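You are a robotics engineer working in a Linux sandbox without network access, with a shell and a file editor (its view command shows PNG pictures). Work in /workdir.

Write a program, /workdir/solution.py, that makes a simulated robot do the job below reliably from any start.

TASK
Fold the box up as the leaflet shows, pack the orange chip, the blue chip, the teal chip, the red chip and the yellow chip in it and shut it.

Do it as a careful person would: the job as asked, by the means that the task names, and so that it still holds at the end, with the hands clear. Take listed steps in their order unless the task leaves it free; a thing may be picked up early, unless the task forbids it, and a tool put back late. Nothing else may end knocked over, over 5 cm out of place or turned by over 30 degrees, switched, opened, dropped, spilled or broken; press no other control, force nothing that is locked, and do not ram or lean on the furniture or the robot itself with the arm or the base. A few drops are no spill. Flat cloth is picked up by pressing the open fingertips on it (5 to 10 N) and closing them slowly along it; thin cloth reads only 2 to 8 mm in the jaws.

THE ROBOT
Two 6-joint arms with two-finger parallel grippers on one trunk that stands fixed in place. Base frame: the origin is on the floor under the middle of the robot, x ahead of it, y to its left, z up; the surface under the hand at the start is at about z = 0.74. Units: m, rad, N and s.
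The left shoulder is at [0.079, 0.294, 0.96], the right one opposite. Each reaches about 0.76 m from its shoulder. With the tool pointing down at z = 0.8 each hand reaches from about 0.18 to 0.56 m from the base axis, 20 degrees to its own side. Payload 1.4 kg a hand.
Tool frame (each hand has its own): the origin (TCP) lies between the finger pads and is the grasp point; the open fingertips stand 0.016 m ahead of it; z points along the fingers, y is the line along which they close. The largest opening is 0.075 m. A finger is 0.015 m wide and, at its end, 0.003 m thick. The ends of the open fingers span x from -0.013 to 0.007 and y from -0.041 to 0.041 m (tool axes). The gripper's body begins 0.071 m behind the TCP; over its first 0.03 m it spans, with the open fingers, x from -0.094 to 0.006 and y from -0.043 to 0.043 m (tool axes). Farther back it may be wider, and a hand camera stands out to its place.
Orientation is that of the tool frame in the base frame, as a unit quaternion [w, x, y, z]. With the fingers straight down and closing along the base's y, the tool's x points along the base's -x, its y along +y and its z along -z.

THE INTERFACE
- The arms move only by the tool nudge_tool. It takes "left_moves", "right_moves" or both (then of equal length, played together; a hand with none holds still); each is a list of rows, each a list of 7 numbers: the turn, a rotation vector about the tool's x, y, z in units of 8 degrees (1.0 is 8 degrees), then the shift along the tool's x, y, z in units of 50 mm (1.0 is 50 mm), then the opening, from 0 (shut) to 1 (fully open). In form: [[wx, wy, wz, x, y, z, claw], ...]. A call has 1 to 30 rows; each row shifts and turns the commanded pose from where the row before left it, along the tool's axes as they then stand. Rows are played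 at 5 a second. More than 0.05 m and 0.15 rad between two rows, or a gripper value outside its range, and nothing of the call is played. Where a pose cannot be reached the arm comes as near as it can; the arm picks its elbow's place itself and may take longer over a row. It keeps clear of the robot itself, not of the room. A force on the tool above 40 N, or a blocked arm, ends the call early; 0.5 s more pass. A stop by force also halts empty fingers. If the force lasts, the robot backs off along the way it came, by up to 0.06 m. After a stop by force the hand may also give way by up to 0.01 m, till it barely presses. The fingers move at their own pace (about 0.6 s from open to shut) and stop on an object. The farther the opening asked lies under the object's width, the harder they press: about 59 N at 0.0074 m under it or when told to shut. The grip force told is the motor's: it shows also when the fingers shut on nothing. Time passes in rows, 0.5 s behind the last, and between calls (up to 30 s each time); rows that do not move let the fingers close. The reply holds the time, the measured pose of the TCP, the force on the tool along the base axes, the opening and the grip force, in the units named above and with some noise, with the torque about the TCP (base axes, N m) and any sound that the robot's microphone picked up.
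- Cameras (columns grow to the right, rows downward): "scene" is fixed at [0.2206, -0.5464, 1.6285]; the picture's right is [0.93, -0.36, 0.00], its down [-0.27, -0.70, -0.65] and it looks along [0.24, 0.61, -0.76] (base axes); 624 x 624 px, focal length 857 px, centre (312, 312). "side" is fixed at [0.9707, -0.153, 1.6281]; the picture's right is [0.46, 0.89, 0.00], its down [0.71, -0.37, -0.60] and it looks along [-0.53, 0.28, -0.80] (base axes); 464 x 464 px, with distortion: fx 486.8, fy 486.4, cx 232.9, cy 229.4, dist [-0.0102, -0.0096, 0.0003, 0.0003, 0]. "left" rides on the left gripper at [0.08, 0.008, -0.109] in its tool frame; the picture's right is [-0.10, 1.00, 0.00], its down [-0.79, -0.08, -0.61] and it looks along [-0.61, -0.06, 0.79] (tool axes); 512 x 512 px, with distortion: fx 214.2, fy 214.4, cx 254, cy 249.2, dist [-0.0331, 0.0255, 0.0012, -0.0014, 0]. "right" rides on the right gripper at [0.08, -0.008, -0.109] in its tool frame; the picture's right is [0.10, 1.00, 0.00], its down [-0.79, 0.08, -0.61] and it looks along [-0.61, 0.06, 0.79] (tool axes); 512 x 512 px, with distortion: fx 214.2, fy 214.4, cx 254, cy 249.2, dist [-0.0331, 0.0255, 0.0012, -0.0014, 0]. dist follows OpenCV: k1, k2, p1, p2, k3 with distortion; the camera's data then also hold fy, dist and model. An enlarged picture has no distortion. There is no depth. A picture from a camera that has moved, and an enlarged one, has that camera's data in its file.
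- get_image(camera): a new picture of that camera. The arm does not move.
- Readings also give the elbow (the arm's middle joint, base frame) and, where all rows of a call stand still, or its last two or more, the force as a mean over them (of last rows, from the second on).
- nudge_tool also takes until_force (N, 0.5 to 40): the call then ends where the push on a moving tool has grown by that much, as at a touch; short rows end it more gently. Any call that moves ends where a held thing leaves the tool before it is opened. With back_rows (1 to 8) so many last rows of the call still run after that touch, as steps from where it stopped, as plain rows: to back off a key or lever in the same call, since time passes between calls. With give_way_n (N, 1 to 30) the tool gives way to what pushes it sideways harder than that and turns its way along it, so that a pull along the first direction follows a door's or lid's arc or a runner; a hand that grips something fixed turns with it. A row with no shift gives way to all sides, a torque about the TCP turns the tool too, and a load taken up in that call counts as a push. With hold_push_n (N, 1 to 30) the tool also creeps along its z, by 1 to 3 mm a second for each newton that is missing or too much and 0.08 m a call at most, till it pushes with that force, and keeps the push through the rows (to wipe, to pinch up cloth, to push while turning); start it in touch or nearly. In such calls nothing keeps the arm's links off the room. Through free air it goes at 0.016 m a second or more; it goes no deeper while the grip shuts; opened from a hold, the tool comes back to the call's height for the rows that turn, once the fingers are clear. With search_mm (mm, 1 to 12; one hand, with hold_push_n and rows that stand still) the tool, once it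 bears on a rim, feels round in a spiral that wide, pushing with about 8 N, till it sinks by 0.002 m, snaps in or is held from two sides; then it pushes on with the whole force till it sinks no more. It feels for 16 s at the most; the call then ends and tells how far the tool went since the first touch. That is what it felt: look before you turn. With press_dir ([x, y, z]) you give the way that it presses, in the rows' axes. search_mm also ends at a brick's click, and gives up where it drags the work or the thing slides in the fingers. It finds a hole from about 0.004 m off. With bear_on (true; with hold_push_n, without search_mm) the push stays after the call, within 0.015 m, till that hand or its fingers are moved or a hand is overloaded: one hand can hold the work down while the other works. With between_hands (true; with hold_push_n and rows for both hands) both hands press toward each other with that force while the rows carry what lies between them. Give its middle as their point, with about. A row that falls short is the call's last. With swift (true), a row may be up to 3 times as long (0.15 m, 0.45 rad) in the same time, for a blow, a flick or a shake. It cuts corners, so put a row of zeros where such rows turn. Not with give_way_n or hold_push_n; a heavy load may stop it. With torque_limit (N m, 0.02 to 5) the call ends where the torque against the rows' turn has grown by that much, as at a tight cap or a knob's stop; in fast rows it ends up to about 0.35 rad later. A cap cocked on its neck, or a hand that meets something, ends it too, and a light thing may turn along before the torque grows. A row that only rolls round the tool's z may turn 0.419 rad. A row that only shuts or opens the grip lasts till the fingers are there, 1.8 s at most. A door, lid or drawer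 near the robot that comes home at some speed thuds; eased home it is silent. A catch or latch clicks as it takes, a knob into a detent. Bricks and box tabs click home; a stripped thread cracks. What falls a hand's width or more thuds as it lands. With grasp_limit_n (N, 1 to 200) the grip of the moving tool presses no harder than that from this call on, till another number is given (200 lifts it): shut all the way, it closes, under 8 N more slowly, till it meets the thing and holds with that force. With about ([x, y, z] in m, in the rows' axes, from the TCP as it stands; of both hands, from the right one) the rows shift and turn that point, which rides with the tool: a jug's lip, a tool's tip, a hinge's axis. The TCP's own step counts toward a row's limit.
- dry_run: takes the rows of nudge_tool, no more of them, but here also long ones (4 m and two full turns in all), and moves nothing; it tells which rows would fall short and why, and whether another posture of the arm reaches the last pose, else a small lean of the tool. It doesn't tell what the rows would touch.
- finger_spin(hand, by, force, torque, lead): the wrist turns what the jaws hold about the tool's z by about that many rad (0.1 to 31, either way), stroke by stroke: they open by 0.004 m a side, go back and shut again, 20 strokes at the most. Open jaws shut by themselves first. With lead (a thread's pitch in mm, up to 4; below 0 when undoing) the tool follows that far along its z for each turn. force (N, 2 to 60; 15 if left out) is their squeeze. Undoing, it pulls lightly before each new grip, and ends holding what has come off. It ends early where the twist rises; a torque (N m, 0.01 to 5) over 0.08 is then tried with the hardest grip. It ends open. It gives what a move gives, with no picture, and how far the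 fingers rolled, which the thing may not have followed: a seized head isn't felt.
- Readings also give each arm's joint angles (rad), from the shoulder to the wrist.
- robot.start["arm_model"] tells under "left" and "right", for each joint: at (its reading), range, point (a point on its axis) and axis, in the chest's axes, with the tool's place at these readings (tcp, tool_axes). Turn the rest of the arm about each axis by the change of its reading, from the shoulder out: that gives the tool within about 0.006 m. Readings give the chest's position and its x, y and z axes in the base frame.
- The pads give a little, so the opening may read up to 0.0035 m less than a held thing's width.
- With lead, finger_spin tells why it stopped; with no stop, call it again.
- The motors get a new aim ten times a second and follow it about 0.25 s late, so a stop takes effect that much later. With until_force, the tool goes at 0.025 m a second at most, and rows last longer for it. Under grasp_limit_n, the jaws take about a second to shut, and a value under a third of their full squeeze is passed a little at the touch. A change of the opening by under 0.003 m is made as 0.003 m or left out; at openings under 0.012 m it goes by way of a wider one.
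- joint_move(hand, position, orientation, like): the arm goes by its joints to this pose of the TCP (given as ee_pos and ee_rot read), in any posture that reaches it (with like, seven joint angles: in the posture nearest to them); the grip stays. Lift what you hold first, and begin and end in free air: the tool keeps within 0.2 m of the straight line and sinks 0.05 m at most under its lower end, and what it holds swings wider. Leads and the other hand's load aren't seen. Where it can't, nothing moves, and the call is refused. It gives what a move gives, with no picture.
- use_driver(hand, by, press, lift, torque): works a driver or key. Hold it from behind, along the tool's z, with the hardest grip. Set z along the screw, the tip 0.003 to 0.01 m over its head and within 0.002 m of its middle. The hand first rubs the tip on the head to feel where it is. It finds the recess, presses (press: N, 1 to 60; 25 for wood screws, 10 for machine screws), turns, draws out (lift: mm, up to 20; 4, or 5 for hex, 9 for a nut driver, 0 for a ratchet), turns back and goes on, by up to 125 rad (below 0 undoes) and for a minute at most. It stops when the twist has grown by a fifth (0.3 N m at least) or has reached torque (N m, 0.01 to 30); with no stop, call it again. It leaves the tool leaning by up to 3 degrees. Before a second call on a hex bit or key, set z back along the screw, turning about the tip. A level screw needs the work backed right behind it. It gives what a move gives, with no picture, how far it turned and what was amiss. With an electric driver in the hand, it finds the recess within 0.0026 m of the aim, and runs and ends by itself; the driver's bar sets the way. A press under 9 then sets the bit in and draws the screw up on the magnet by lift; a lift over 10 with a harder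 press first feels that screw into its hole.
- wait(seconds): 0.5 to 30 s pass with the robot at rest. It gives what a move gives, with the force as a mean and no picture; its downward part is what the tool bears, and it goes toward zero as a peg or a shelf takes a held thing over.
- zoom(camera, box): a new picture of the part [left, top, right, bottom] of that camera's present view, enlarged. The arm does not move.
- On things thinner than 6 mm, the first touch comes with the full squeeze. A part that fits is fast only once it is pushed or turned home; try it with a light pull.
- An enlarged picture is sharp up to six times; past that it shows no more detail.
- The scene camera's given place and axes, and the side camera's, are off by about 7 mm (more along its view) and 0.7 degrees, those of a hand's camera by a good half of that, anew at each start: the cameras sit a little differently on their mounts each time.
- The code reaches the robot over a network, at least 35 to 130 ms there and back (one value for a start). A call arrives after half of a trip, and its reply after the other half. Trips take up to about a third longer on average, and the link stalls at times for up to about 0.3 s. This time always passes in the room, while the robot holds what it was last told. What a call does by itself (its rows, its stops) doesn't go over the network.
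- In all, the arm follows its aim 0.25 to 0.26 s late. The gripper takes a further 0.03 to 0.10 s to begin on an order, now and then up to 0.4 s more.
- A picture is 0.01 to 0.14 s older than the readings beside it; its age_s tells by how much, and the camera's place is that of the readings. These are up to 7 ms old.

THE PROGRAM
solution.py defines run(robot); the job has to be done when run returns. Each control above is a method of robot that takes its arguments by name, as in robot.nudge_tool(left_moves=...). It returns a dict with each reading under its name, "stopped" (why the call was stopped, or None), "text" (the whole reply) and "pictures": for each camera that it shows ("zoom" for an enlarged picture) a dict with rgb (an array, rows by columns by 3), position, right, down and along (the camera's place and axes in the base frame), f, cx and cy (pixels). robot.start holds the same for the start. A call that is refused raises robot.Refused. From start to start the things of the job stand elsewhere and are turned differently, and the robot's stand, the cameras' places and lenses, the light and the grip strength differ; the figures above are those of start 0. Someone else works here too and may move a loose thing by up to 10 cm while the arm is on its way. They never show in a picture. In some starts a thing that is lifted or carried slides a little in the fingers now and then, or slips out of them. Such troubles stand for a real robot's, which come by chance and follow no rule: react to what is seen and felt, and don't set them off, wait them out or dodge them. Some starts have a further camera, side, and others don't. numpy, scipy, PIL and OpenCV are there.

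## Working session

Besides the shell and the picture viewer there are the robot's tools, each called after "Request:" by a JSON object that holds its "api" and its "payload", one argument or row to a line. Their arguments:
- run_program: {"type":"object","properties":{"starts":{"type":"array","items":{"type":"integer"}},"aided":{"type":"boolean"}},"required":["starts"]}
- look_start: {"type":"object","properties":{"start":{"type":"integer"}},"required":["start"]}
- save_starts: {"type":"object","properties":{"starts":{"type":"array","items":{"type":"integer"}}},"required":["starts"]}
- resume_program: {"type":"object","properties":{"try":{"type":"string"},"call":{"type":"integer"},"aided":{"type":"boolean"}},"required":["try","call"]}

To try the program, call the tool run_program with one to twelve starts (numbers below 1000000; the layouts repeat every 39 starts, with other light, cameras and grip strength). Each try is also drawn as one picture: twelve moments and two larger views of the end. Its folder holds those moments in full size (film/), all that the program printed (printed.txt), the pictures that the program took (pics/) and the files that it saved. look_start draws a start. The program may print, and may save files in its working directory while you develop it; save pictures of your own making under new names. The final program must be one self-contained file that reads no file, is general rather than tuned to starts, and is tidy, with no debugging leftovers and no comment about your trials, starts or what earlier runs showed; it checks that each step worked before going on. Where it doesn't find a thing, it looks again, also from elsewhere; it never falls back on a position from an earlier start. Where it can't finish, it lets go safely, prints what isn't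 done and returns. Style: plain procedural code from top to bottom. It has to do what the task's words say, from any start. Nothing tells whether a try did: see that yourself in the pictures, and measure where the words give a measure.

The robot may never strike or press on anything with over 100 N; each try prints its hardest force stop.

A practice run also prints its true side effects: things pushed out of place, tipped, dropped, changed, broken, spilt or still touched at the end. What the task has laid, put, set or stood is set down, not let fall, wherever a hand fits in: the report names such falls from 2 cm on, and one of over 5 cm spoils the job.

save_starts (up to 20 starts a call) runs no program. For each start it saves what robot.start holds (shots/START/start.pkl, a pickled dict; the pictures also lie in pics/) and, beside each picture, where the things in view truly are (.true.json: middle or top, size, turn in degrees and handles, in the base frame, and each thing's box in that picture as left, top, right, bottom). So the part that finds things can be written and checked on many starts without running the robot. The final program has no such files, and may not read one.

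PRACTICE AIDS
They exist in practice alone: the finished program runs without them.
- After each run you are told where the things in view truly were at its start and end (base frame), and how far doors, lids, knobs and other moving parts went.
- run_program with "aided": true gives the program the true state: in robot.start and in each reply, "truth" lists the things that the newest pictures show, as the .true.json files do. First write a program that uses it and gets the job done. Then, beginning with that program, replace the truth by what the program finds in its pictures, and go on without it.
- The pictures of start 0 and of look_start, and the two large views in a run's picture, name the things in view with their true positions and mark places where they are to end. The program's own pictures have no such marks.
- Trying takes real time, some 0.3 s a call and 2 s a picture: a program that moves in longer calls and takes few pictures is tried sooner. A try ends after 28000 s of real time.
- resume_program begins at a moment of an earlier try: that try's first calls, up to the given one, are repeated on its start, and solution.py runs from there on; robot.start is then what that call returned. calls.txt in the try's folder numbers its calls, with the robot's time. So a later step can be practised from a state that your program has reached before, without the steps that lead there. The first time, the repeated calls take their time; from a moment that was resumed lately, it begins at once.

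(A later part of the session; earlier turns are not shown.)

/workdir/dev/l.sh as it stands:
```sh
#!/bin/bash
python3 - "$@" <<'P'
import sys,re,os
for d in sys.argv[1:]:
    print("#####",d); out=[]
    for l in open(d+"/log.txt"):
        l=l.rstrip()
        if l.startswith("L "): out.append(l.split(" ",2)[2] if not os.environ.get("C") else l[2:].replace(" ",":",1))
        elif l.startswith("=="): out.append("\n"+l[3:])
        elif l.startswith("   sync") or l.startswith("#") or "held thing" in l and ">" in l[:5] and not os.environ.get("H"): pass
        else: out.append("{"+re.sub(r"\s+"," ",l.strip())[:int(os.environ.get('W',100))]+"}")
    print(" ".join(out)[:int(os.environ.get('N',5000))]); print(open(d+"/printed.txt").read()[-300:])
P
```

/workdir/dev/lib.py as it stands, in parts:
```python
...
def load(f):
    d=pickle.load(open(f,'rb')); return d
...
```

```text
truly, parts that move: box inner wall turns from 90 (shut) to 0 (open) degrees: 0 at the start, -1.1 to 105.8 on the way, 93.9 at the end; box wall top turns from 90 (shut) to 0 (open) degrees: -0 at the start, -0 to 121.6 on the way, 85.7 at the end; box front wall turns from 90 (shut) to 0 (open) degrees: -0 at the start, -0.6 to 90.6 on the way, 89.4 at the end; box right front ear turns from 90 (shut) to 0 (open) degrees: -0 at the start, -18.6 to 139.5 on the way, 89.6 at the end; box right side turns from 90 (shut) to 0 (open) degrees: 0 at the start, 0 to 142.6 on the way, 89.6 at the end; box left front ear turns from 90 (shut) to 0 (open) degrees: -0 at the start, -15.3 to 142.6 on the way, 89.6 at the end; box left side turns from 90 (shut) to 0 (open) degrees: 0 at the start, 0 to 141.2 on the way, 89.6 at the end; box back wall turns from 90 (shut) to 0 (open) degrees: -0 at the start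, -0.4 to 90.6 on the way, 87.4 at the end
The box is folded, packed and shut.

start 92: the program ran to its end; ended at 1633 s after 856 calls; force stops 0; side effects: none; picture: runs/124_start92/film.png
truly, at the start (base frame, m): box middle [0.336, 0.269, 0.741], turned -76.0 degrees; orange chip middle [0.272, 0.01, 0.757], turned -69.0 degrees; box inside top [0.338, 0.269, 0.743], turned -76.0 degrees; blue chip middle [0.342, -0.062, 0.757], turned -74.0 degrees; teal chip middle [0.356, 0.037, 0.757], turned -72.0 degrees; red chip middle [0.426, -0.035, 0.757], turned -68.0 degrees; yellow chip middle [0.44, 0.064, 0.757], turned -75.0 degrees; blue work shorts middle [0.299, -0.519, 0.773], its own corners (two of the hem, then the upper outer ends) [[0.253, -0.509, 0.741], [0.262, -0.638, 0.741], [0.366, -0.637, 0.746], [0.392, -0.489, 0.742]], the middle of its top edge [0.319, -0.595, 0.741], 18% lying open; box back wall middle [0.426, 0.291, 0.741], turned to -0.0 degrees (shut 90.0, open 0.0); box right side middle [0.365, 0.153, 0.741], turned to 0.0 degrees (shut 90.0, open 0.0); box front wall middle [0.247, 0.247, 0.741], turned to -0.0 degrees (shut 90.0, open 0.0); box right back ear middle [0.453, 0.175, 0.741], turned to 0.0 degrees (shut 90.0, open 0.0); box wall top middle [0.222, 0.24, 0.741], turned to -0.0 degrees (shut 90.0, open 0.0); box right front ear middle [0.273, 0.13, 0.741], turned to -0.0 degrees (shut 90.0, open 0.0); box left side middle [0.308, 0.384, 0.741], turned to 0.0 degrees (shut 90.0, open 0.0); box inner wall middle [0.198, 0.234, 0.741], turned to 0.0 degrees (shut 90.0, open 0.0)
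truly, at the end (base frame, m): box middle [0.388, 0.221, 0.741], turned -17.0 degrees; orange chip middle [0.342, 0.271, 0.751], turned 71.0 degrees; box inside top [0.389, 0.223, 0.743], turned -17.0 degrees; blue chip middle [0.454, 0.233, 0.751], turned 72.0 degrees; teal chip middle [0.398, 0.252, 0.751], turned 73.0 degrees; red chip middle [0.35, 0.207, 0.751], turned 73.0 degrees; yellow chip middle [0.417, 0.192, 0.751], turned -18.0 degrees; yellow cloth middle [0.461, -0.209, 0.757], its own corners [[0.449, -0.227, 0.754], [0.337, -0.205, 0.749], [0.501, -0.149, 0.741], [0.576, -0.255, 0.741]], 28% lying open; box left back ear middle [0.339, 0.305, 0.764], turned to 89.4 degrees (shut 90.0, open 0.0); blue work shorts middle [0.299, -0.519, 0.773], its own corners (two of the hem, then the upper outer ends) [[0.253, -0.509, 0.741], [0.262, -0.638, 0.741], [0.366, -0.637, 0.746], [0.392, -0.489, 0.742]], the middle of its top edge [0.319, -0.595, 0.741], 18% lying open; box back wall middle [0.409, 0.288, 0.764], turned to 87.3 degrees (shut 90.0, open 0.0); box left lid wing middle [0.301, 0.253, 0.767], turned to 88.2 degrees (shut 90.0, open 0.0); box left side middle [0.296, 0.249, 0.764], turned to 89.7 degrees (shut 90.0, open 0.0); box lid middle [0.39, 0.228, 0.784], turned to 95.0 degrees (shut 90.0, open 0.0); box right back ear middle [0.476, 0.264, 0.764], turned to 89.4 degrees (shut 90.0, open 0.0); chip board middle [0.37, -0.006, 0.744], turned -72.0 degrees
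truly, parts that move: box back wall turns from 90 (shut) to 0 (open) degrees: -0 at the start, -0.6 to 90.5 on the way, 87.3 at the end; box right side turns from 90 (shut) to 0 (open) degrees: 0 at the start, 0 to 139.5 on the way, 88.9 at the end; box front wall turns from 90 (shut) to 0 (open) degrees: -0 at the start, -0.1 to 90.7 on the way, 89.4 at the end; box right back ear turns from 90 (shut) to 0 (open) degrees: 0 at the start, -10.5 to 141.3 on the way, 89.4 at the end; box wall top turns from 90 (shut) to 0 (open) degrees: -0 at the start, -0 to 115.6 on the way, 82.7 at the end; box right front ear turns from 90 (shut) to 0 (open) degrees: -0 at the start, -10.5 to 136.8 on the way, 89.6 at the end; box left side turns from 90 (shut) to 0 (open) degrees: 0 at the start, 0 to 136.2 on the way, 89.7 at the end; box inner wall turns from 90 (shut) to 0 (open) degrees: 0 at the start, 0 to 109.1 on the way, 96.4 at the end
The box is folded, packed and shut.

start 100: the program ran to its end; ended at 1975 s after 1000 calls; force stops 3, the hardest at 44 N; side effects: none; picture: runs/124_start100/film.png
truly, at the start (base frame, m): box middle [0.437, 0.172, 0.741], turned -66.0 degrees; orange chip middle [0.663, -0.286, 0.757], turned 66.0 degrees; box inside top [0.438, 0.173, 0.743], turned -66.0 degrees; blue chip middle [0.664, -0.186, 0.757], turned 61.0 degrees; teal chip middle [0.585, -0.246, 0.757], turned 63.0 degrees; red chip middle [0.586, -0.146, 0.757], turned 67.0 degrees; yellow chip middle [0.506, -0.207, 0.757], turned 60.0 degrees; box inner wall middle [0.306, 0.114, 0.741], turned to 0.0 degrees (shut 90.0, open 0.0); box wall top middle [0.329, 0.124, 0.741], turned to -0.0 degrees (shut 90.0, open 0.0); box front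 wall middle [0.353, 0.135, 0.741], turned to -0.0 degrees (shut 90.0, open 0.0); box right front ear middle [0.399, 0.025, 0.741], turned to -0.0 degrees (shut 90.0, open 0.0); box left front ear middle [0.302, 0.242, 0.741], turned to -0.0 degrees (shut 90.0, open 0.0); box right side middle [0.485, 0.063, 0.741], turned to 0.0 degrees (shut 90.0, open 0.0); box left side middle [0.388, 0.281, 0.741], turned to 0.0 degrees (shut 90.0, open 0.0); box back wall middle [0.52, 0.21, 0.741], turned to -0.0 degrees (shut 90.0, open 0.0); box right back ear middle [0.568, 0.101, 0.741], turned to 0.0 degrees (shut 90.0, open 0.0)
truly, at the end (base frame, m): box middle [0.365, 0.19, 0.741], turned -23.0 degrees; orange chip middle [0.325, 0.249, 0.751], turned 157.0 degrees; box inside top [0.365, 0.192, 0.743], turned -23.0 degrees; blue chip middle [0.433, 0.203, 0.751], turned 157.0 degrees; teal chip middle [0.378, 0.224, 0.751], turned 157.0 degrees; red chip middle [0.325, 0.184, 0.751], turned 68.0 degrees; yellow chip middle [0.39, 0.156, 0.751], turned 66.0 degrees; box left back ear middle [0.325, 0.278, 0.764], turned to 89.4 degrees (shut 90.0, open 0.0); chip board middle [0.605, -0.206, 0.744], turned 63.0 degrees; yellow cloth middle [0.611, -0.409, 0.757], its own corners [[0.599, -0.427, 0.754], [0.487, -0.405, 0.749], [0.651, -0.349, 0.741], [0.726, -0.455, 0.741]], 28% lying open; box back wall middle [0.392, 0.255, 0.764], turned to 87.4 degrees (shut 90.0, open 0.0); box left lid wing middle [0.282, 0.231, 0.766], turned to 88.5 degrees (shut 90.0, open 0.0); box left side middle [0.276, 0.227, 0.764], turned to 89.7 degrees (shut 90.0, open 0.0); box lid middle [0.368, 0.197, 0.783], turned to 95.5 degrees (shut 90.0, open 0.0); box right back ear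 middle [0.456, 0.223, 0.764], turned to 89.4 degrees (shut 90.0, open 0.0); box left front ear middle [0.277, 0.156, 0.764], turned to 89.6 degrees (shut 90.0, open 0.0)
truly, parts that move: box inner wall turns from 90 (shut) to 0 (open) degrees: 0 at the start, -1.3 to 109.6 on the way, 95.6 at the end; box wall top turns from 90 (shut) to 0 (open) degrees: -0 at the start, -0.1 to 119.8 on the way, 83.4 at the end; box front wall turns from 90 (shut) to 0 (open) degrees: -0 at the start, -0.1 to 90.6 on the way, 89.4 at the end; box right front ear turns from 90 (shut) to 0 (open) degrees: -0 at the start, -11.5 to 139.8 on the way, 89.6 at the end; box left front ear turns from 90 (shut) to 0 (open) degrees: -0 at the start, -9.9 to 136.6 on the way, 89.6 at the end; box right side turns from 90 (shut) to 0 (open) degrees: 0 at the start, 0 to 139.9 on the way, 89.7 at the end; box left side turns from 90 (shut) to 0 (open) degrees: 0 at the start, 0 to 139.2 on the way, 89.7 at the end; box back wall turns from 90 (shut) to 0 (open) degrees: -0 at the start, -0.5 to 90.5 on the way, 87.4 at the end
The box is folded, packed and shut.

start 89: the program ran to its end; ended at 1913 s after 1033 calls; force stops 1, the hardest at 40 N; side effects: none; picture: runs/124_start89/film.png
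truly, at the start (base frame, m): box middle [0.516, 0.326, 0.741], turned -19.0 degrees; orange chip middle [0.418, 0.0, 0.757], turned -73.0 degrees; box inside top [0.517, 0.328, 0.743], turned -19.0 degrees; blue chip middle [0.483, -0.076, 0.757], turned -78.0 degrees; teal chip middle [0.503, 0.022, 0.757], turned -76.0 degrees; red chip middle [0.568, -0.055, 0.757], turned -72.0 degrees; yellow chip middle [0.589, 0.043, 0.757], turned -79.0 degrees; box left front ear middle [0.373, 0.277, 0.741], turned to -0.0 degrees (shut 90.0, open 0.0); box inner wall middle [0.469, 0.191, 0.741], turned to 0.0 degrees (shut 90.0, open 0.0); box wall top middle [0.477, 0.215, 0.741], turned to -0.0 degrees (shut 90.0, open 0.0); box front wall middle [0.486, 0.24, 0.741], turned to -0.0 degrees (shut 90.0, open 0.0); box left side middle [0.404, 0.366, 0.741], turned to 0.0 degrees (shut 90.0, open 0.0); blue work shorts middle [0.449, -0.519, 0.773], its own corners (two of the hem, then the upper outer ends) [[0.403, -0.509, 0.741], [0.412, -0.638, 0.741], [0.517, -0.637, 0.746], [0.542, -0.489, 0.742]], the middle of its top edge [0.469, -0.595, 0.741], 18% lying open; box right front ear middle [0.597, 0.198, 0.741], turned to -0.0 degrees (shut 90.0, open 0.0); box left back ear middle [0.434, 0.452, 0.741], turned to 0.0 degrees (shut 90.0, open 0.0); chip board middle [0.514, -0.022, 0.744], turned -76.0 degrees
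truly, at the end (base frame, m): box middle [0.388, 0.206, 0.741], turned -26.0 degrees; orange chip middle [0.351, 0.264, 0.751], turned -27.0 degrees; box inside top [0.389, 0.208, 0.743], turned -26.0 degrees; blue chip middle [0.458, 0.215, 0.751], turned -23.0 degrees; teal chip middle [0.404, 0.238, 0.751], turned -25.0 degrees; red chip middle [0.353, 0.206, 0.751], turned -25.0 degrees; yellow chip middle [0.414, 0.175, 0.751], turned -26.0 degrees; box left back ear middle [0.353, 0.296, 0.764], turned to 89.4 degrees (shut 90.0, open 0.0); blue work shorts middle [0.449, -0.519, 0.773], its own corners (two of the hem, then the upper outer ends) [[0.403, -0.509, 0.741], [0.412, -0.638, 0.741], [0.517, -0.637, 0.746], [0.542, -0.489, 0.742]], the middle of its top edge [0.469, -0.595, 0.741], 18% lying open; box back wall middle [0.419, 0.269, 0.764], turned to 87.4 degrees (shut 90.0, open 0.0); yellow cloth middle [0.611, -0.209, 0.757], its own corners [[0.599, -0.227, 0.754], [0.487, -0.205, 0.749], [0.651, -0.149, 0.741], [0.727, -0.255, 0.741]], 28% lying open; box left lid wing middle [0.307, 0.251, 0.766], turned to 87.6 degrees (shut 90.0, open 0.0); box left side middle [0.301, 0.248, 0.764], turned to 89.7 degrees (shut 90.0, open 0.0); box lid middle [0.391, 0.212, 0.783], turned to 95.3 degrees (shut 90.0, open 0.0); box right back ear middle [0.481, 0.235, 0.764], turned to 89.4 degrees (shut 90.0, open 0.0); chip board middle [0.515, -0.022, 0.744], turned -76.0 degrees
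truly, parts that move: box left front ear turns from 90 (shut) to 0 (open) degrees: -0 at the start, -11.4 to 137.8 on the way, 89.6 at the end; box inner wall turns from 90 (shut) to 0 (open) degrees: 0 at the start, -1 to 110.5 on the way, 97.2 at the end; box wall top turns from 90 (shut) to 0 (open) degrees: -0 at the start, -0 to 131.7 on the way, 81.8 at the end; box front wall turns from 90 (shut) to 0 (open) degrees: -0 at the start, -0.3 to 90.6 on the way, 89.4 at the end; box left side turns from 90 (shut) to 0 (open) degrees: 0 at the start, 0 to 139.9 on the way, 89.7 at the end; box right front ear turns from 90 (shut) to 0 (open) degrees: -0 at the start, -9.4 to 140.6 on the way, 89.6 at the end; box left back ear turns from 90 (shut) to 0 (open) degrees: 0 at the start, -11.4 to 134.8 on the way, 89.4 at the end; box left lid wing turns from 90 (shut) to 0 (open) degrees: 0 at the start, 0 to 149.4 on the way, 87.6 at the end
The box is folded, packed and shut.

start 90: the program ran to its end; ended at 1975 s after 990 calls; force stops 1, the hardest at 40 N; side effects: none; picture: runs/124_start90/film.png
truly, at the start (base frame, m): box middle [0.392, 0.09, 0.741], turned 3.0 degrees; orange chip middle [0.257, -0.189, 0.757], turned -89.0 degrees; box inside top [0.392, 0.092, 0.743], turned 3.0 degrees; blue chip middle [0.297, -0.281, 0.757], turned -94.0 degrees; teal chip middle [0.345, -0.193, 0.757], turned -92.0 degrees; red chip middle [0.385, -0.284, 0.757], turned -88.0 degrees; yellow chip middle [0.433, -0.196, 0.757], turned -95.0 degrees; box left front ear middle [0.278, -0.011, 0.741], turned to -0.0 degrees (shut 90.0, open 0.0); chip board middle [0.343, -0.238, 0.744], turned -92.0 degrees; box left side middle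 [0.273, 0.083, 0.741], turned to 0.0 degrees (shut 90.0, open 0.0); box front wall middle [0.397, -0.002, 0.741], turned to -0.0 degrees (shut 90.0, open 0.0); box wall top middle [0.398, -0.028, 0.741], turned to -0.0 degrees (shut 90.0, open 0.0); yellow cloth middle [0.461, -0.409, 0.757], its own corners [[0.449, -0.427, 0.754], [0.337, -0.405, 0.749], [0.501, -0.349, 0.741], [0.576, -0.455, 0.741]], 28% lying open; box inner wall middle [0.4, -0.053, 0.741], turned to 0.0 degrees (shut 90.0, open 0.0); box left back ear middle [0.268, 0.174, 0.741], turned to 0.0 degrees (shut 90.0, open 0.0); box back wall middle [0.386, 0.182, 0.741], turned to -0.0 degrees (shut 90.0, open 0.0)
truly, at the end (base frame, m): box middle [0.366, 0.193, 0.741], turned -23.0 degrees; orange chip middle [0.326, 0.25, 0.751], turned -113.0 degrees; box inside top [0.367, 0.195, 0.743], turned -23.0 degrees; blue chip middle [0.435, 0.203, 0.751], turned -111.0 degrees; teal chip middle [0.379, 0.22, 0.751], turned -23.0 degrees; red chip middle [0.328, 0.183, 0.751], turned -23.0 degrees; yellow chip middle [0.392, 0.16, 0.751], turned -23.0 degrees; chip board middle [0.343, -0.238, 0.744], turned -92.0 degrees; yellow cloth middle [0.461, -0.409, 0.757], its own corners [[0.449, -0.427, 0.754], [0.337, -0.405, 0.749], [0.501, -0.349, 0.741], [0.576, -0.455, 0.741]], 28% lying open; box left back ear middle [0.327, 0.282, 0.764], turned to 89.4 degrees (shut 90.0, open 0.0); box back wall middle [0.394, 0.258, 0.764], turned to 87.3 degrees (shut 90.0, open 0.0); box left lid wing middle [0.283, 0.234, 0.767], turned to 87.6 degrees (shut 90.0, open 0.0); box left side middle [0.277, 0.231, 0.764], turned to 89.7 degrees (shut 90.0, open 0.0); box lid middle [0.369, 0.2, 0.784],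 turned to 94.7 degrees (shut 90.0, open 0.0); box right back ear middle [0.458, 0.226, 0.764], turned to 89.4 degrees (shut 90.0, open 0.0); box left front ear middle [0.278, 0.159, 0.764], turned to 89.6 degrees (shut 90.0, open 0.0)
truly, parts that move: box left front ear turns from 90 (shut) to 0 (open) degrees: -0 at the start, -12.3 to 141.2 on the way, 89.6 at the end; box left side turns from 90 (shut) to 0 (open) degrees: 0 at the start, 0 to 140.3 on the way, 89.7 at the end; box front wall turns from 90 (shut) to 0 (open) degrees: -0 at the start, -0.1 to 90.7 on the way, 89.4 at the end; box wall top turns from 90 (shut) to 0 (open) degrees: -0 at the start, -0 to 123.8 on the way, 82.9 at the end; box inner wall turns from 90 (shut) to 0 (open) degrees: 0 at the start, -1.2 to 110 on the way, 96.1 at the end; box left back ear turns from 90 (shut) to 0 (open) degrees: 0 at the start, -12.3 to 139.3 on the way, 89.4 at the end; box back wall turns from 90 (shut) to 0 (open) degrees: -0 at the start, -0.6 to 90.5 on the way, 87.3 at the end; box lid turns from 90 (shut) to 0 (open) degrees: 0 at the start, -0.2 to 94.7 on the way, 94.7 at the end
The box is folded, packed and shut.

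start 105: the program ran to its end; ended at 1719 s after 912 calls; force stops 3, the hardest at 43 N; side effects: none; picture: runs/124_start105/film.png
truly, at the start (base frame, m): box middle [0.279, 0.084, 0.741], turned -57.0 degrees; orange chip middle [0.427, -0.226, 0.757], turned 99.0 degrees; box inside top [0.28, 0.085, 0.743], turned -57.0 degrees; blue chip middle [0.373, -0.141, 0.757], turned 94.0 degrees; teal chip middle [0.339, -0.236, 0.757], turned 96.0 degrees; red chip middle [0.286, -0.151, 0.757], turned 100.0 degrees; yellow chip middle [0.252, -0.245, 0.757], turned 93.0 degrees; chip board middle [0.334, -0.191, 0.744], turned 96.0 degrees; box front wall middle [0.202, 0.033, 0.741], turned to -0.0 degrees (shut 90.0, open 0.0); box wall top middle [0.18, 0.019, 0.741], turned to -0.0 degrees (shut 90.0, open 0.0); box right side middle [0.344, -0.016, 0.741], turned to 0.0 degrees (shut 90.0, open 0.0); box inner wall middle [0.159, 0.005, 0.741], turned to 0.0 degrees (shut 90.0, open 0.0); box right front ear middle [0.265, -0.067, 0.741], turned to -0.0 degrees (shut 90.0, open 0.0); box back wall middle [0.355, 0.134, 0.741], turned to -0.0 degrees (shut 90.0, open 0.0); box left side middle [0.213, 0.183, 0.741], turned to 0.0 degrees (shut 90.0, open 0.0); box right back ear middle [0.42, 0.035, 0.741], turned to 0.0 degrees (shut 90.0, open 0.0)
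truly, at the end (base frame, m): box middle [0.365, 0.185, 0.741], turned -26.0 degrees; orange chip middle [0.329, 0.242, 0.751], turned 154.0 degrees; box inside top [0.366, 0.186, 0.743], turned -26.0 degrees; blue chip middle [0.434, 0.192, 0.751], turned 155.0 degrees; teal chip middle [0.378, 0.214, 0.751], turned 153.0 degrees; red chip middle [0.325, 0.181, 0.751], turned 64.0 degrees; yellow chip middle [0.387, 0.15, 0.751], turned 64.0 degrees; chip board middle [0.335, -0.191, 0.744], turned 96.0 degrees; yellow cloth middle [0.461, -0.409, 0.757], its own corners [[0.449, -0.427, 0.754], [0.337, -0.405, 0.749], [0.501, -0.349, 0.741], [0.576, -0.455, 0.741]], 28% lying open; box left back ear middle [0.33, 0.275, 0.764], turned to 89.4 degrees (shut 90.0, open 0.0); box back wall middle [0.395, 0.248, 0.764], turned to 87.3 degrees (shut 90.0, open 0.0); box left lid wing middle [0.284, 0.23, 0.768], turned to 88.4 degrees (shut 90.0, open 0.0); box left side middle [0.278, 0.227, 0.764], turned to 89.5 degrees (shut 90.0, open 0.0); box lid middle [0.368, 0.191, 0.785], turned to 94.3 degrees (shut 90.0, open 0.0); box right back ear middle [0.458, 0.213, 0.764], turned to 89.4 degrees (shut 90.0, open 0.0); box left front ear middle [0.275, 0.155, 0.764], turned to 89.6 degrees (shut 90.0, open 0.0)
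truly, parts that move: box front wall turns from 90 (shut) to 0 (open) degrees: -0 at the start, -0.2 to 90.7 on the way, 89.4 at the end; box wall top turns from 90 (shut) to 0 (open) degrees: -0 at the start, -0.1 to 121.8 on the way, 82.9 at the end; box right side turns from 90 (shut) to 0 (open) degrees: 0 at the start, 0 to 143.2 on the way, 89.1 at the end; box inner wall turns from 90 (shut) to 0 (open) degrees: 0 at the start, -0.8 to 108.8 on the way, 96.7 at the end; box right front ear turns from 90 (shut) to 0 (open) degrees: -0 at the start, -20.3 to 144.6 on the way, 89.6 at the end; box back wall turns from 90 (shut) to 0 (open) degrees: -0 at the start, -0.5 to 90.5 on the way, 87.3 at the end; box left side turns from 90 (shut) to 0 (open) degrees: 0 at the start, 0 to 138.6 on the way, 89.5 at the end; box right back ear turns from 90 (shut) to 0 (open) degrees: 0 at the start, -20.2 to 136.6 on the way, 89.4 at the end
The box is folded, packed and shut.

start 79: the program ran to its end; ended at 1794 s after 896 calls; force stops 0; side effects: none; picture: runs/124_start79/film.png
truly, at the start (base frame, m): box middle [0.409, 0.159, 0.741], turned -87.0 degrees; orange chip middle [0.575, -0.228, 0.757], turned 78.0 degrees; box inside top [0.411, 0.16, 0.743], turned -87.0 degrees; blue chip middle [0.555, -0.13, 0.757], turned 73.0 degrees; teal chip middle [0.49, -0.205, 0.757], turned 75.0 degrees; red chip middle [0.47, -0.107, 0.757], turned 79.0 degrees; yellow chip middle [0.405, -0.182, 0.757], turned 72.0 degrees; box front wall middle [0.317, 0.154, 0.741], turned to -0.0 degrees (shut 90.0, open 0.0); box wall top middle [0.292, 0.152, 0.741], turned to -0.0 degrees (shut 90.0, open 0.0); box inner wall middle [0.266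, 0.151, 0.741], turned to 0.0 degrees (shut 90.0, open 0.0); box right front ear middle [0.322, 0.035, 0.741], turned to -0.0 degrees (shut 90.0, open 0.0); box right side middle [0.416, 0.04, 0.741], turned to 0.0 degrees (shut 90.0, open 0.0); box left front ear middle [0.308, 0.273, 0.741], turned to -0.0 degrees (shut 90.0, open 0.0); box left side middle [0.402, 0.278, 0.741], turned to 0.0 degrees (shut 90.0, open 0.0); box back wall middle [0.501, 0.165, 0.741], turned to -0.0 degrees (shut 90.0, open 0.0); chip board middle [0.501, -0.162, 0.744], turned 75.0 degrees
truly, at the end (base frame, m): box middle [0.379, 0.19, 0.741], turned -25.0 degrees; orange chip middle [0.34, 0.25, 0.751], turned 154.0 degrees; box inside top [0.379, 0.192, 0.743], turned -25.0 degrees; blue chip middle [0.449, 0.2, 0.751], turned 66.0 degrees; teal chip middle [0.395, 0.225, 0.751], turned 155.0 degrees; red chip middle [0.34, 0.186, 0.751], turned 66.0 degrees; yellow chip middle [0.403, 0.155, 0.751], turned 65.0 degrees; chip board middle [0.501, -0.162, 0.744], turned 75.0 degrees; yellow cloth middle [0.561, -0.359, 0.757], its own corners [[0.549, -0.377, 0.754], [0.437, -0.355, 0.749], [0.601, -0.299, 0.741], [0.676, -0.405, 0.741]], 28% lying open; box left back ear middle [0.341, 0.28, 0.764], turned to 89.4 degrees (shut 90.0, open 0.0); box back wall middle [0.408, 0.254, 0.764], turned to 87.2 degrees (shut 90.0, open 0.0); box left lid wing middle [0.296, 0.233, 0.768], turned to 87.6 degrees (shut 90.0, open 0.0); box left side middle [0.291, 0.23, 0.764], turned to 89.6 degrees (shut 90.0, open 0.0); box lid middle [0.382, 0.197, 0.785], turned to 93.8 degrees (shut 90.0, open 0.0); box right back ear middle [0.471, 0.22, 0.764], turned to 89.4 degrees (shut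 90.0, open 0.0); box left front ear middle [0.289, 0.158, 0.764], turned to 89.6 degrees (shut 90.0, open 0.0)
truly, parts that move: box front wall turns from 90 (shut) to 0 (open) degrees: -0 at the start, -0.2 to 90.6 on the way, 89.4 at the end; box wall top turns from 90 (shut) to 0 (open) degrees: -0 at the start, -0 to 121.7 on the way, 83.7 at the end; box inner wall turns from 90 (shut) to 0 (open) degrees: 0 at the start, -1.3 to 108.8 on the way, 95.4 at the end; box right front ear turns from 90 (shut) to 0 (open) degrees: -0 at the start, -10.6 to 138.4 on the way, 89.6 at the end; box right side turns from 90 (shut) to 0 (open) degrees: 0 at the start, 0 to 139.5 on the way, 89 at the end; box left front ear turns from 90 (shut) to 0 (open) degrees: -0 at the start, -2.6 to 136.5 on the way, 89.6 at the end; box left side turns from 90 (shut) to 0 (open) degrees: 0 at the start, 0 to 136 on the way, 89.6 at the end; box back wall turns from 90 (shut) to 0 (open) degrees: -0 at the start, -0.7 to 90.5 on the way, 87.2 at the end
The box is folded, packed and shut.

start 80: the program ran to its end; ended at 1804 s after 912 calls; force stops 1, the hardest at 40 N; side effects: none; picture: runs/124_start80/film.png
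truly, at the start (base frame, m): box middle [0.296, 0.239, 0.741], turned -92.0 degrees; orange chip middle [0.248, -0.029, 0.757], turned -84.0 degrees; box inside top [0.297, 0.239, 0.743], turned -92.0 degrees; blue chip middle [0.298, -0.116, 0.757], turned -89.0 degrees; teal chip middle [0.336, -0.024, 0.757], turned -87.0 degrees; red chip middle [0.386, -0.111, 0.757], turned -83.0 degrees; yellow chip middle [0.424, -0.018, 0.757], turned -90.0 degrees; chip board middle [0.339, -0.069, 0.744], turned -87.0 degrees; box back wall middle [0.387, 0.237, 0.741], turned to -0.0 degrees (shut 90.0, open 0.0); box right side middle [0.292, 0.12, 0.741], turned to 0.0 degrees (shut 90.0, open 0.0); box right back ear middle [0.383, 0.118, 0.741], turned to 0.0 degrees (shut 90.0, open 0.0); box front wall middle [0.204, 0.242, 0.741], turned to -0.0 degrees (shut 90.0, open 0.0); box lid middle [0.474, 0.234, 0.741], turned to 0.0 degrees (shut 90.0, open 0.0); box left side middle [0.299, 0.358, 0.741], turned to 0.0 degrees (shut 90.0, open 0.0); box left back ear middle [0.39, 0.356, 0.741], turned to 0.0 degrees (shut 90.0, open 0.0); box wall top middle [0.178, 0.243, 0.741], turned to -0.0 degrees (shut 90.0, open 0.0)
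truly, at the end (base frame, m): box middle [0.37, 0.183, 0.741], turned -24.0 degrees; orange chip middle [0.335, 0.24, 0.751], turned -115.0 degrees; box inside top [0.371, 0.185, 0.743], turned -24.0 degrees; blue chip middle [0.439, 0.185, 0.751], turned -116.0 degrees; teal chip middle [0.388, 0.216, 0.751], turned -114.0 degrees; red chip middle [0.332, 0.175, 0.751], turned -24.0 degrees; yellow chip middle [0.396, 0.149, 0.751], turned -114.0 degrees; yellow cloth middle [0.461, -0.259, 0.757], its own corners [[0.449, -0.277, 0.754], [0.337, -0.255, 0.749], [0.501, -0.199, 0.741], [0.576, -0.305, 0.741]], 28% lying open; box left back ear middle [0.332, 0.273, 0.764], turned to 89.4 degrees (shut 90.0, open 0.0); chip board middle [0.339, -0.069, 0.744], turned -87.0 degrees; blue work shorts middle [0.299, -0.569, 0.773], its own corners (two of the hem, then the upper outer ends) [[0.253, -0.559, 0.741], [0.262, -0.688, 0.741], [0.366, -0.687, 0.746], [0.392, -0.539, 0.742]], the middle of its top edge [0.319, -0.645, 0.741], 18% lying open; box back wall middle [0.399, 0.247, 0.764], turned to 87.4 degrees (shut 90.0, open 0.0); box left lid wing middle [0.288, 0.226, 0.767], turned to 89.5 degrees (shut 90.0, open 0.0); box left side middle [0.282, 0.223, 0.764], turned to 89.6 degrees (shut 90.0, open 0.0); box lid middle [0.373, 0.19, 0.784], turned to 95.1 degrees (shut 90.0, open 0.0); box right back ear middle [0.462, 0.214, 0.764], turned to 89.4 degrees (shut 90.0, open 0.0)
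truly, parts that move: box back wall turns from 90 (shut) to 0 (open) degrees: -0 at the start, -0.9 to 90.6 on the way, 87.4 at the end; box right side turns from 90 (shut) to 0 (open) degrees: 0 at the start, 0 to 140.9 on the way, 89.6 at the end; box right back ear turns from 90 (shut) to 0 (open) degrees: 0 at the start, -13.5 to 137.7 on the way, 89.4 at the end; box front wall turns from 90 (shut) to 0 (open) degrees: -0 at the start, -0.1 to 90.6 on the way, 89.5 at the end; box lid turns from 90 (shut) to 0 (open) degrees: 0 at the start, -0.3 to 95.1 on the way, 95.1 at the end; box left side turns from 90 (shut) to 0 (open) degrees: 0 at the start, 0 to 136 on the way, 89.6 at the end; box left back ear turns from 90 (shut) to 0 (open) degrees: 0 at the start, -3.3 to 136.2 on the way, 89.4 at the end; box wall top turns from 90 (shut) to 0 (open) degrees: -0 at the start, -0 to 124.8 on the way, 85.3 at the end
The box is folded, packed and shut.

start 81: the program ran to its end; ended at 1829 s after 974 calls; force stops 3, the hardest at 40 N; side effects: none; picture: runs/124_start81/film.png
truly, at the start (base frame, m): box middle [0.392, 0.213, 0.741], turned -5.0 degrees; orange chip middle [0.501, -0.165, 0.757], turned 101.0 degrees; box inside top [0.392, 0.215, 0.743], turned -5.0 degrees; blue chip middle [0.444, -0.082, 0.757], turned 96.0 degrees; teal chip middle [0.413, -0.177, 0.757], turned 98.0 degrees; red chip middle [0.357, -0.095, 0.757], turned 102.0 degrees; yellow chip middle [0.326, -0.19, 0.757], turned 95.0 degrees; blue work shorts middle [0.299, -0.619, 0.773], its own corners (two of the hem, then the upper outer ends) [[0.254, -0.609, 0.741], [0.262, -0.738, 0.741], [0.367, -0.737, 0.746], [0.392, -0.589, 0.742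]], the middle of its top edge [0.319, -0.695, 0.741], 18% lying open; box left front ear middle [0.266, 0.129, 0.741], turned to -0.0 degrees (shut 90.0, open 0.0); box wall top middle [0.382, 0.096, 0.741], turned to -0.0 degrees (shut 90.0, open 0.0); box inner wall middle [0.38, 0.071, 0.741], turned to 0.0 degrees (shut 90.0, open 0.0); box left side middle [0.273, 0.223, 0.741], turned to 0.0 degrees (shut 90.0, open 0.0); box front wall middle [0.384, 0.122, 0.741], turned to -0.0 degrees (shut 90.0, open 0.0); yellow cloth middle [0.462, -0.309, 0.757], its own corners [[0.449, -0.327, 0.754], [0.337, -0.305, 0.749], [0.501, -0.249, 0.741], [0.577, -0.355, 0.741]], 28% lying open; box left back ear middle [0.28, 0.314, 0.741], turned to 0.0 degrees (shut 90.0, open 0.0); box right front ear middle [0.503, 0.11, 0.741], turned to -0.0 degrees (shut 90.0, open 0.0)
truly, at the end (base frame, m): box middle [0.373, 0.186, 0.741], turned -25.0 degrees; orange chip middle [0.337, 0.244, 0.751], turned 154.0 degrees; box inside top [0.374, 0.187, 0.743], turned -25.0 degrees; blue chip middle [0.442, 0.193, 0.751], turned 157.0 degrees; teal chip middle [0.388, 0.217, 0.751], turned 155.0 degrees; red chip middle [0.337, 0.18, 0.751], turned 156.0 degrees; yellow chip middle [0.397, 0.147, 0.751], turned 155.0 degrees; yellow cloth middle [0.462, -0.309, 0.757], its own corners [[0.449, -0.327, 0.754], [0.337, -0.305, 0.749], [0.501, -0.249, 0.741], [0.577, -0.355, 0.741]], 28% lying open; chip board middle [0.407, -0.133, 0.744], turned 98.0 degrees; box left back ear middle [0.335, 0.275, 0.764], turned to 89.4 degrees (shut 90.0, open 0.0); box back wall middle [0.402, 0.25, 0.764], turned to 87.4 degrees (shut 90.0, open 0.0); box left lid wing middle [0.291, 0.229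, 0.766], turned to 88.8 degrees (shut 90.0, open 0.0); box left side middle [0.285, 0.226, 0.764], turned to 89.7 degrees (shut 90.0, open 0.0); box lid middle [0.376, 0.192, 0.783], turned to 95.5 degrees (shut 90.0, open 0.0); blue work shorts middle [0.299, -0.619, 0.773], its own corners (two of the hem, then the upper outer ends) [[0.254, -0.609, 0.741], [0.262, -0.738, 0.741], [0.367, -0.737, 0.746], [0.392, -0.589, 0.742]], the middle of its top edge [0.319, -0.695, 0.741], 18% lying open; box right back ear middle [0.465, 0.216, 0.764], turned to 89.4 degrees (shut 90.0, open 0.0)
truly, parts that move: box left front ear turns from 90 (shut) to 0 (open) degrees: -0 at the start, -2 to 140.2 on the way, 89.6 at the end; box wall top turns from 90 (shut) to 0 (open) degrees: -0 at the start, -0 to 127.3 on the way, 81.5 at the end; box inner wall turns from 90 (shut) to 0 (open) degrees: 0 at the start, -1.4 to 108.8 on the way, 97.5 at the end; box left side turns from 90 (shut) to 0 (open) degrees: 0 at the start, 0 to 134.9 on the way, 89.7 at the end; box front wall turns from 90 (shut) to 0 (open) degrees: -0 at the start, -0.1 to 90.8 on the way, 89.4 at the end; box left back ear turns from 90 (shut) to 0 (open) degrees: 0 at the start, -2 to 139.2 on the way, 89.4 at the end; box right front ear turns from 90 (shut) to 0 (open) degrees: -0 at the start, -8.7 to 140.8 on the way, 89.6 at the end; box back wall turns from 90 (shut) to 0 (open) degrees: -0 at the start, -0.6 to 90.5 on the way, 87.4 at the end
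The box is folded, packed and shut.

start 82: the program ran to its end; ended at 1898 s after 983 calls; force stops 1, the hardest at 49 N; side effects: none; picture: runs/124_start82/film.png
truly, at the start (base frame, m): box middle [0.483, 0.149, 0.741], turned -13.0 degrees; orange chip middle [0.401, -0.157, 0.757], turned -88.0 degrees; box inside top [0.483, 0.15, 0.743], turned -13.0 degrees; blue chip middle [0.443, -0.248, 0.757], turned -93.0 degrees; teal chip middle [0.489, -0.159, 0.757], turned -91.0 degrees; red chip middle [0.531, -0.25, 0.757], turned -87.0 degrees; yellow chip middle [0.577, -0.161, 0.757], turned -94.0 degrees; box left front ear middle [0.346, 0.082, 0.741], turned to -0.0 degrees (shut 90.0, open 0.0); box left side middle [0.366, 0.174, 0.741], turned to 0.0 degrees (shut 90.0, open 0.0); box wall top middle [0.457, 0.034, 0.741], turned to -0.0 degrees (shut 90.0, open 0.0); box front wall middle [0.463, 0.059, 0.741], turned to -0.0 degrees (shut 90.0, open 0.0); chip board middle [0.488, -0.204, 0.744], turned -91.0 degrees; box inner wall middle [0.452, 0.009, 0.741], turned to 0.0 degrees (shut 90.0, open 0.0); box left back ear middle [0.386, 0.263, 0.741], turned to 0.0 degrees (shut 90.0, open 0.0); box back wall middle [0.503, 0.238, 0.741], turned to -0.0 degrees (shut 90.0, open 0.0); yellow cloth middle [0.611, -0.359, 0.757], its own corners [[0.599, -0.377, 0.754], [0.487, -0.355, 0.749], [0.651, -0.299, 0.741], [0.726, -0.405, 0.741]], 28% lying open
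truly, at the end (base frame, m): box middle [0.381, 0.192, 0.741], turned -23.0 degrees; orange chip middle [0.343, 0.25, 0.751], turned -24.0 degrees; box inside top [0.382, 0.194, 0.743], turned -23.0 degrees; blue chip middle [0.451, 0.203, 0.751], turned -22.0 degrees; teal chip middle [0.395, 0.226, 0.751], turned -23.0 degrees; red chip middle [0.345, 0.189, 0.751], turned -23.0 degrees; yellow chip middle [0.407, 0.161, 0.751], turned -23.0 degrees; chip board middle [0.488, -0.204, 0.744], turned -91.0 degrees; box left back ear middle [0.342, 0.281, 0.764], turned to 89.5 degrees (shut 90.0, open 0.0); yellow cloth middle [0.611, -0.359, 0.757], its own corners [[0.599, -0.377, 0.754], [0.487, -0.355, 0.749], [0.651, -0.299, 0.741], [0.726, -0.405, 0.741]], 28% lying open; box back wall middle [0.409, 0.257, 0.764], turned to 87.4 degrees (shut 90.0, open 0.0); box left lid wing middle [0.298, 0.233, 0.767], turned to 89.3 degrees (shut 90.0, open 0.0); box left side middle [0.292, 0.23, 0.764], turned to 89.6 degrees (shut 90.0, open 0.0); box lid middle [0.384, 0.199, 0.784], turned to 95.1 degrees (shut 90.0, open 0.0); box right back ear middle [0.472, 0.225, 0.764], turned to 89.5 degrees (shut 90.0, open 0.0); box left front ear middle [0.293, 0.158, 0.764], turned to 89.6 degrees (shut 90.0, open 0.0)
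truly, parts that move: box left front ear turns from 90 (shut) to 0 (open) degrees: -0 at the start, -2.1 to 134.5 on the way, 89.6 at the end; box left side turns from 90 (shut) to 0 (open) degrees: 0 at the start, 0 to 135.4 on the way, 89.6 at the end; box wall top turns from 90 (shut) to 0 (open) degrees: -0 at the start, -0 to 125.4 on the way, 82.9 at the end; box front wall turns from 90 (shut) to 0 (open) degrees: -0 at the start, -0.2 to 90.6 on the way, 89.5 at the end; box inner wall turns from 90 (shut) to 0 (open) degrees: 0 at the start, -1.1 to 109.9 on the way, 97.1 at the end; box left back ear turns from 90 (shut) to 0 (open) degrees: 0 at the start, -2.1 to 135.6 on the way, 89.5 at the end; box back wall turns from 90 (shut) to 0 (open) degrees: -0 at the start, -0.4 to 90.6 on the way, 87.4 at the end; box left lid wing turns from 90 (shut) to 0 (open) degrees: 0 at the start, 0 to 154 on the way, 89.3 at the end
The box is folded, packed and shut.
```

```bash
cd /workdir/runs; grep -a -v "^#  " 124_start74/log.txt | cut -c1-200 | tail -48
```

```text
== calibrate @0 t=0 lv 0 0
   cal 30 right 14 worst [4. 4. 4. 5.]
   gauge [13. -7.] -1.3
== find_board @98 t=118 lv 0 0
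== fold_sides @105 t=132 lv 0 0
   sync 112 left was off [ 0.1 -0.9 -0.3 -2.4 -1.9  2.4] 
L 115 slide(mv24,5)
# 115 [0.353 0.248] 3  | true 
   sync 123 left was off [ 0.5  0.3 -0.3  1.8 -2.5 -1.1] 
L 126 r:Fals(rs4 mv8,-2)
# 126 [0.362 0.246] 4 rs=4 | true rs=4
   sync 134 left was off [-0.3 -0.4 -0.5 -3.2  1.5  3.4] 
L 137 slide(mv20,1)
# 137 [0.35  0.243] 3 rs=4 | true rs=4
   sync 146 left was off [-0.9  0.3 -0.5  1.3  5.   4. ] 
L 149 r:Fals(rs22)
# 149 [0.35  0.242] 4 rs=22 | true rs=22
   sync 157 left was off [-1.1  0.1 -0.3 -0.2  4.4  2.7] 
L 163 r:Fals(rs45/40)*
# 163 [0.356 0.242] 3 rs=45 | true rs=40
   sync 173 left was off [-1.2  0.2 -0.4 -1.4  2.7  2.5] 
L 176 r+(rs72)
# 176 [0.356 0.241] 4 rs=72 | true rs=74
   BLOCKED roll_up row 8 (left):  40 N  [1158, 317]
   sync 187 left was off [ 1.3 -0.1 -0.1  1.1 -4.8  5.2] 
L 191 r(rs73 mv-18,2)
# 191 [0.339 0.242] 2 rs=73 | true rs=74
   > 199 stopped in row 12 (left hand): the held thing left the tool; the commanded pose is now the measured one
   sync 204 left was off [ 1.3  0.7  0.   2.7 -4.9  6.1] 
L 207 r+(rs82)
# 207 [0.343 0.241] 2 rs=82 | true rs=83
L 220 carry(mv-2,-55)*
# 220 [0.334 0.363] -27 rs=74 | true rs=73
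L 233 carry(mv-4,-55)*
# 233 [0.333 0.364] -28 rs=68 | true rs=66
L 246 carry(mv-4,-55)*
# 246 [0.333 0.364] -28 rs=68 | true rs=66
L 259 carry(mv-4,-54)*
# 259 [0.334 0.364] -27 rs=68 | true rs=66
L 272 carry(mv-4,-56)*
# 272 [0.333 0.363] -28 rs=68 | true rs=66
L 285 carry(mv-4,-55)*
# 285 [0.333 0.364] -28 rs=68 | true rs=66
L 298 carry(mv-5,-54)*
# 298 [0.333 0.365] -28 rs=68 | true rs=66
   ERR Stuck('the box could not be moved into reach') [('fold_sides', 1635), ('bring', 1070)]
   sync 300 right was off [-0.  -0.1 -0.  -0.9  0.1  1.2] 
```

```bash
cd /workdir/runs; for s in 71 101 92 100 89 90 105 79 80 81 82; do echo "## $s"; N=9000 C=1 ../dev/l.sh 124_start$s | grep -a -o -E "[0-9]+:[a-zA-Z_:+]+\([^)]*\)\** \{(BLOCKED|ERR)[^}]*\}|[0-9]+:close_lid\([^)]*\)|[0-9]+:(wrap_wall|seat_tabs)\([^)]*\)|[a-z]+ none" | cut -c1-150 | tr '\n' ' '; echo; done
```

```text
## 71
556:wrap_wall(fw90 wt85/81 iw93/98) 902:close_lid(bw86? l94 f86 err-2,5,0) 
## 101
507:wrap_wall(fw92 wt79/83 iw96) 637:r:Fals(lw10)* {BLOCKED roll_up row 4 (left): 40 N [1130, 317]} 919:close_lid(bw88? l96 f66/84) 
## 92
502:wrap_wall(fw91 wt82 iw96 mv-0,-9) 852:close_lid(bw92? l88/95 f17/85) 
## 100
449:r:Fals(wt22/17 mv6,7) {BLOCKED roll_up row 2 (left): 44 N [1162, 1105]} 559:wrap_wall(fw91 wt82 iw96) 674:r:Fals(lw14 err-1,3,0)* {BLOCKED roll_up row 3 (left): 40 N [1130, 317]} 689:r(lw14)* {BLOCKED roll_up row 3 (left): 40 N [1130, 317]} blue none 996:close_lid(bw89? l90/96 f86) 
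## 89
578:wrap_wall(fw90 wt81/70 iw96/108) 589:seat_tabs(fw93 wt79 iw96 err-0,-5,-0) blue none 988:close_lid(bw42? l63/47 f38/61 mv2,17) 1029:close_lid(bw88? l95 f86) 
## 90
598:wrap_wall(fw90 wt82 iw96) 986:close_lid(bw88? l93 f85) 
## 105
116:slide(mv6,-3) {BLOCKED roll_up row 3 (left): 40 N [1130, 317]} 395:r(wt9 err3,-2,-1) {BLOCKED roll_up row 2 (left): 43 N [1145, 317]} 539:wrap_wall(fw91 wt81 iw96 mv2,-7) teal none 908:close_lid(bw88? l93 f84) 
## 79
519:wrap_wall(fw94/89 wt78 iw96 err1,-5,-1) 892:close_lid(bw88? l93 f87) 
## 80
532:wrap_wall(fw90 wt82 iw96) red none 908:close_lid(bw90? l94 f69/83 err2,-3,-1) 
## 81

## 82
469:r:Fals(wt28)* {BLOCKED roll_up row 2 (left): 49 N [1162, 1105]} 590:wrap_wall(fw90 wt82 iw96) orange none 979:close_lid(bw88? l91 f86 err-4,5,-1) 
```

```bash
cd /workdir/runs; ls 124_start74/film; python3 - <<'E'
import cv2,glob,numpy as np,pickle
fs=sorted(glob.glob('124_start74/film/*.png'))
ims=[cv2.resize(cv2.imread(f),(560,560)) for f in (fs[0],fs[-1])]
vs=sorted(glob.glob('124_start74/views/*.pkl'))[-2:]
ims+=[cv2.resize(pickle.load(open(f,'rb'))['view']['rgb'][...,::-1],(560,560)) for f in vs]
cv2.imwrite('/tmp/m.png',np.vstack([np.hstack(ims[:2]),np.hstack(ims[2:])]))
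E
```

```text
00_0s.png
01_38s.png
02_56s.png
03_80s.png
04_108s.png
05_127s.png
06_165s.png
07_194s.png
08_257s.png
09_336s.png
10_397s.png
11_467s.png
```

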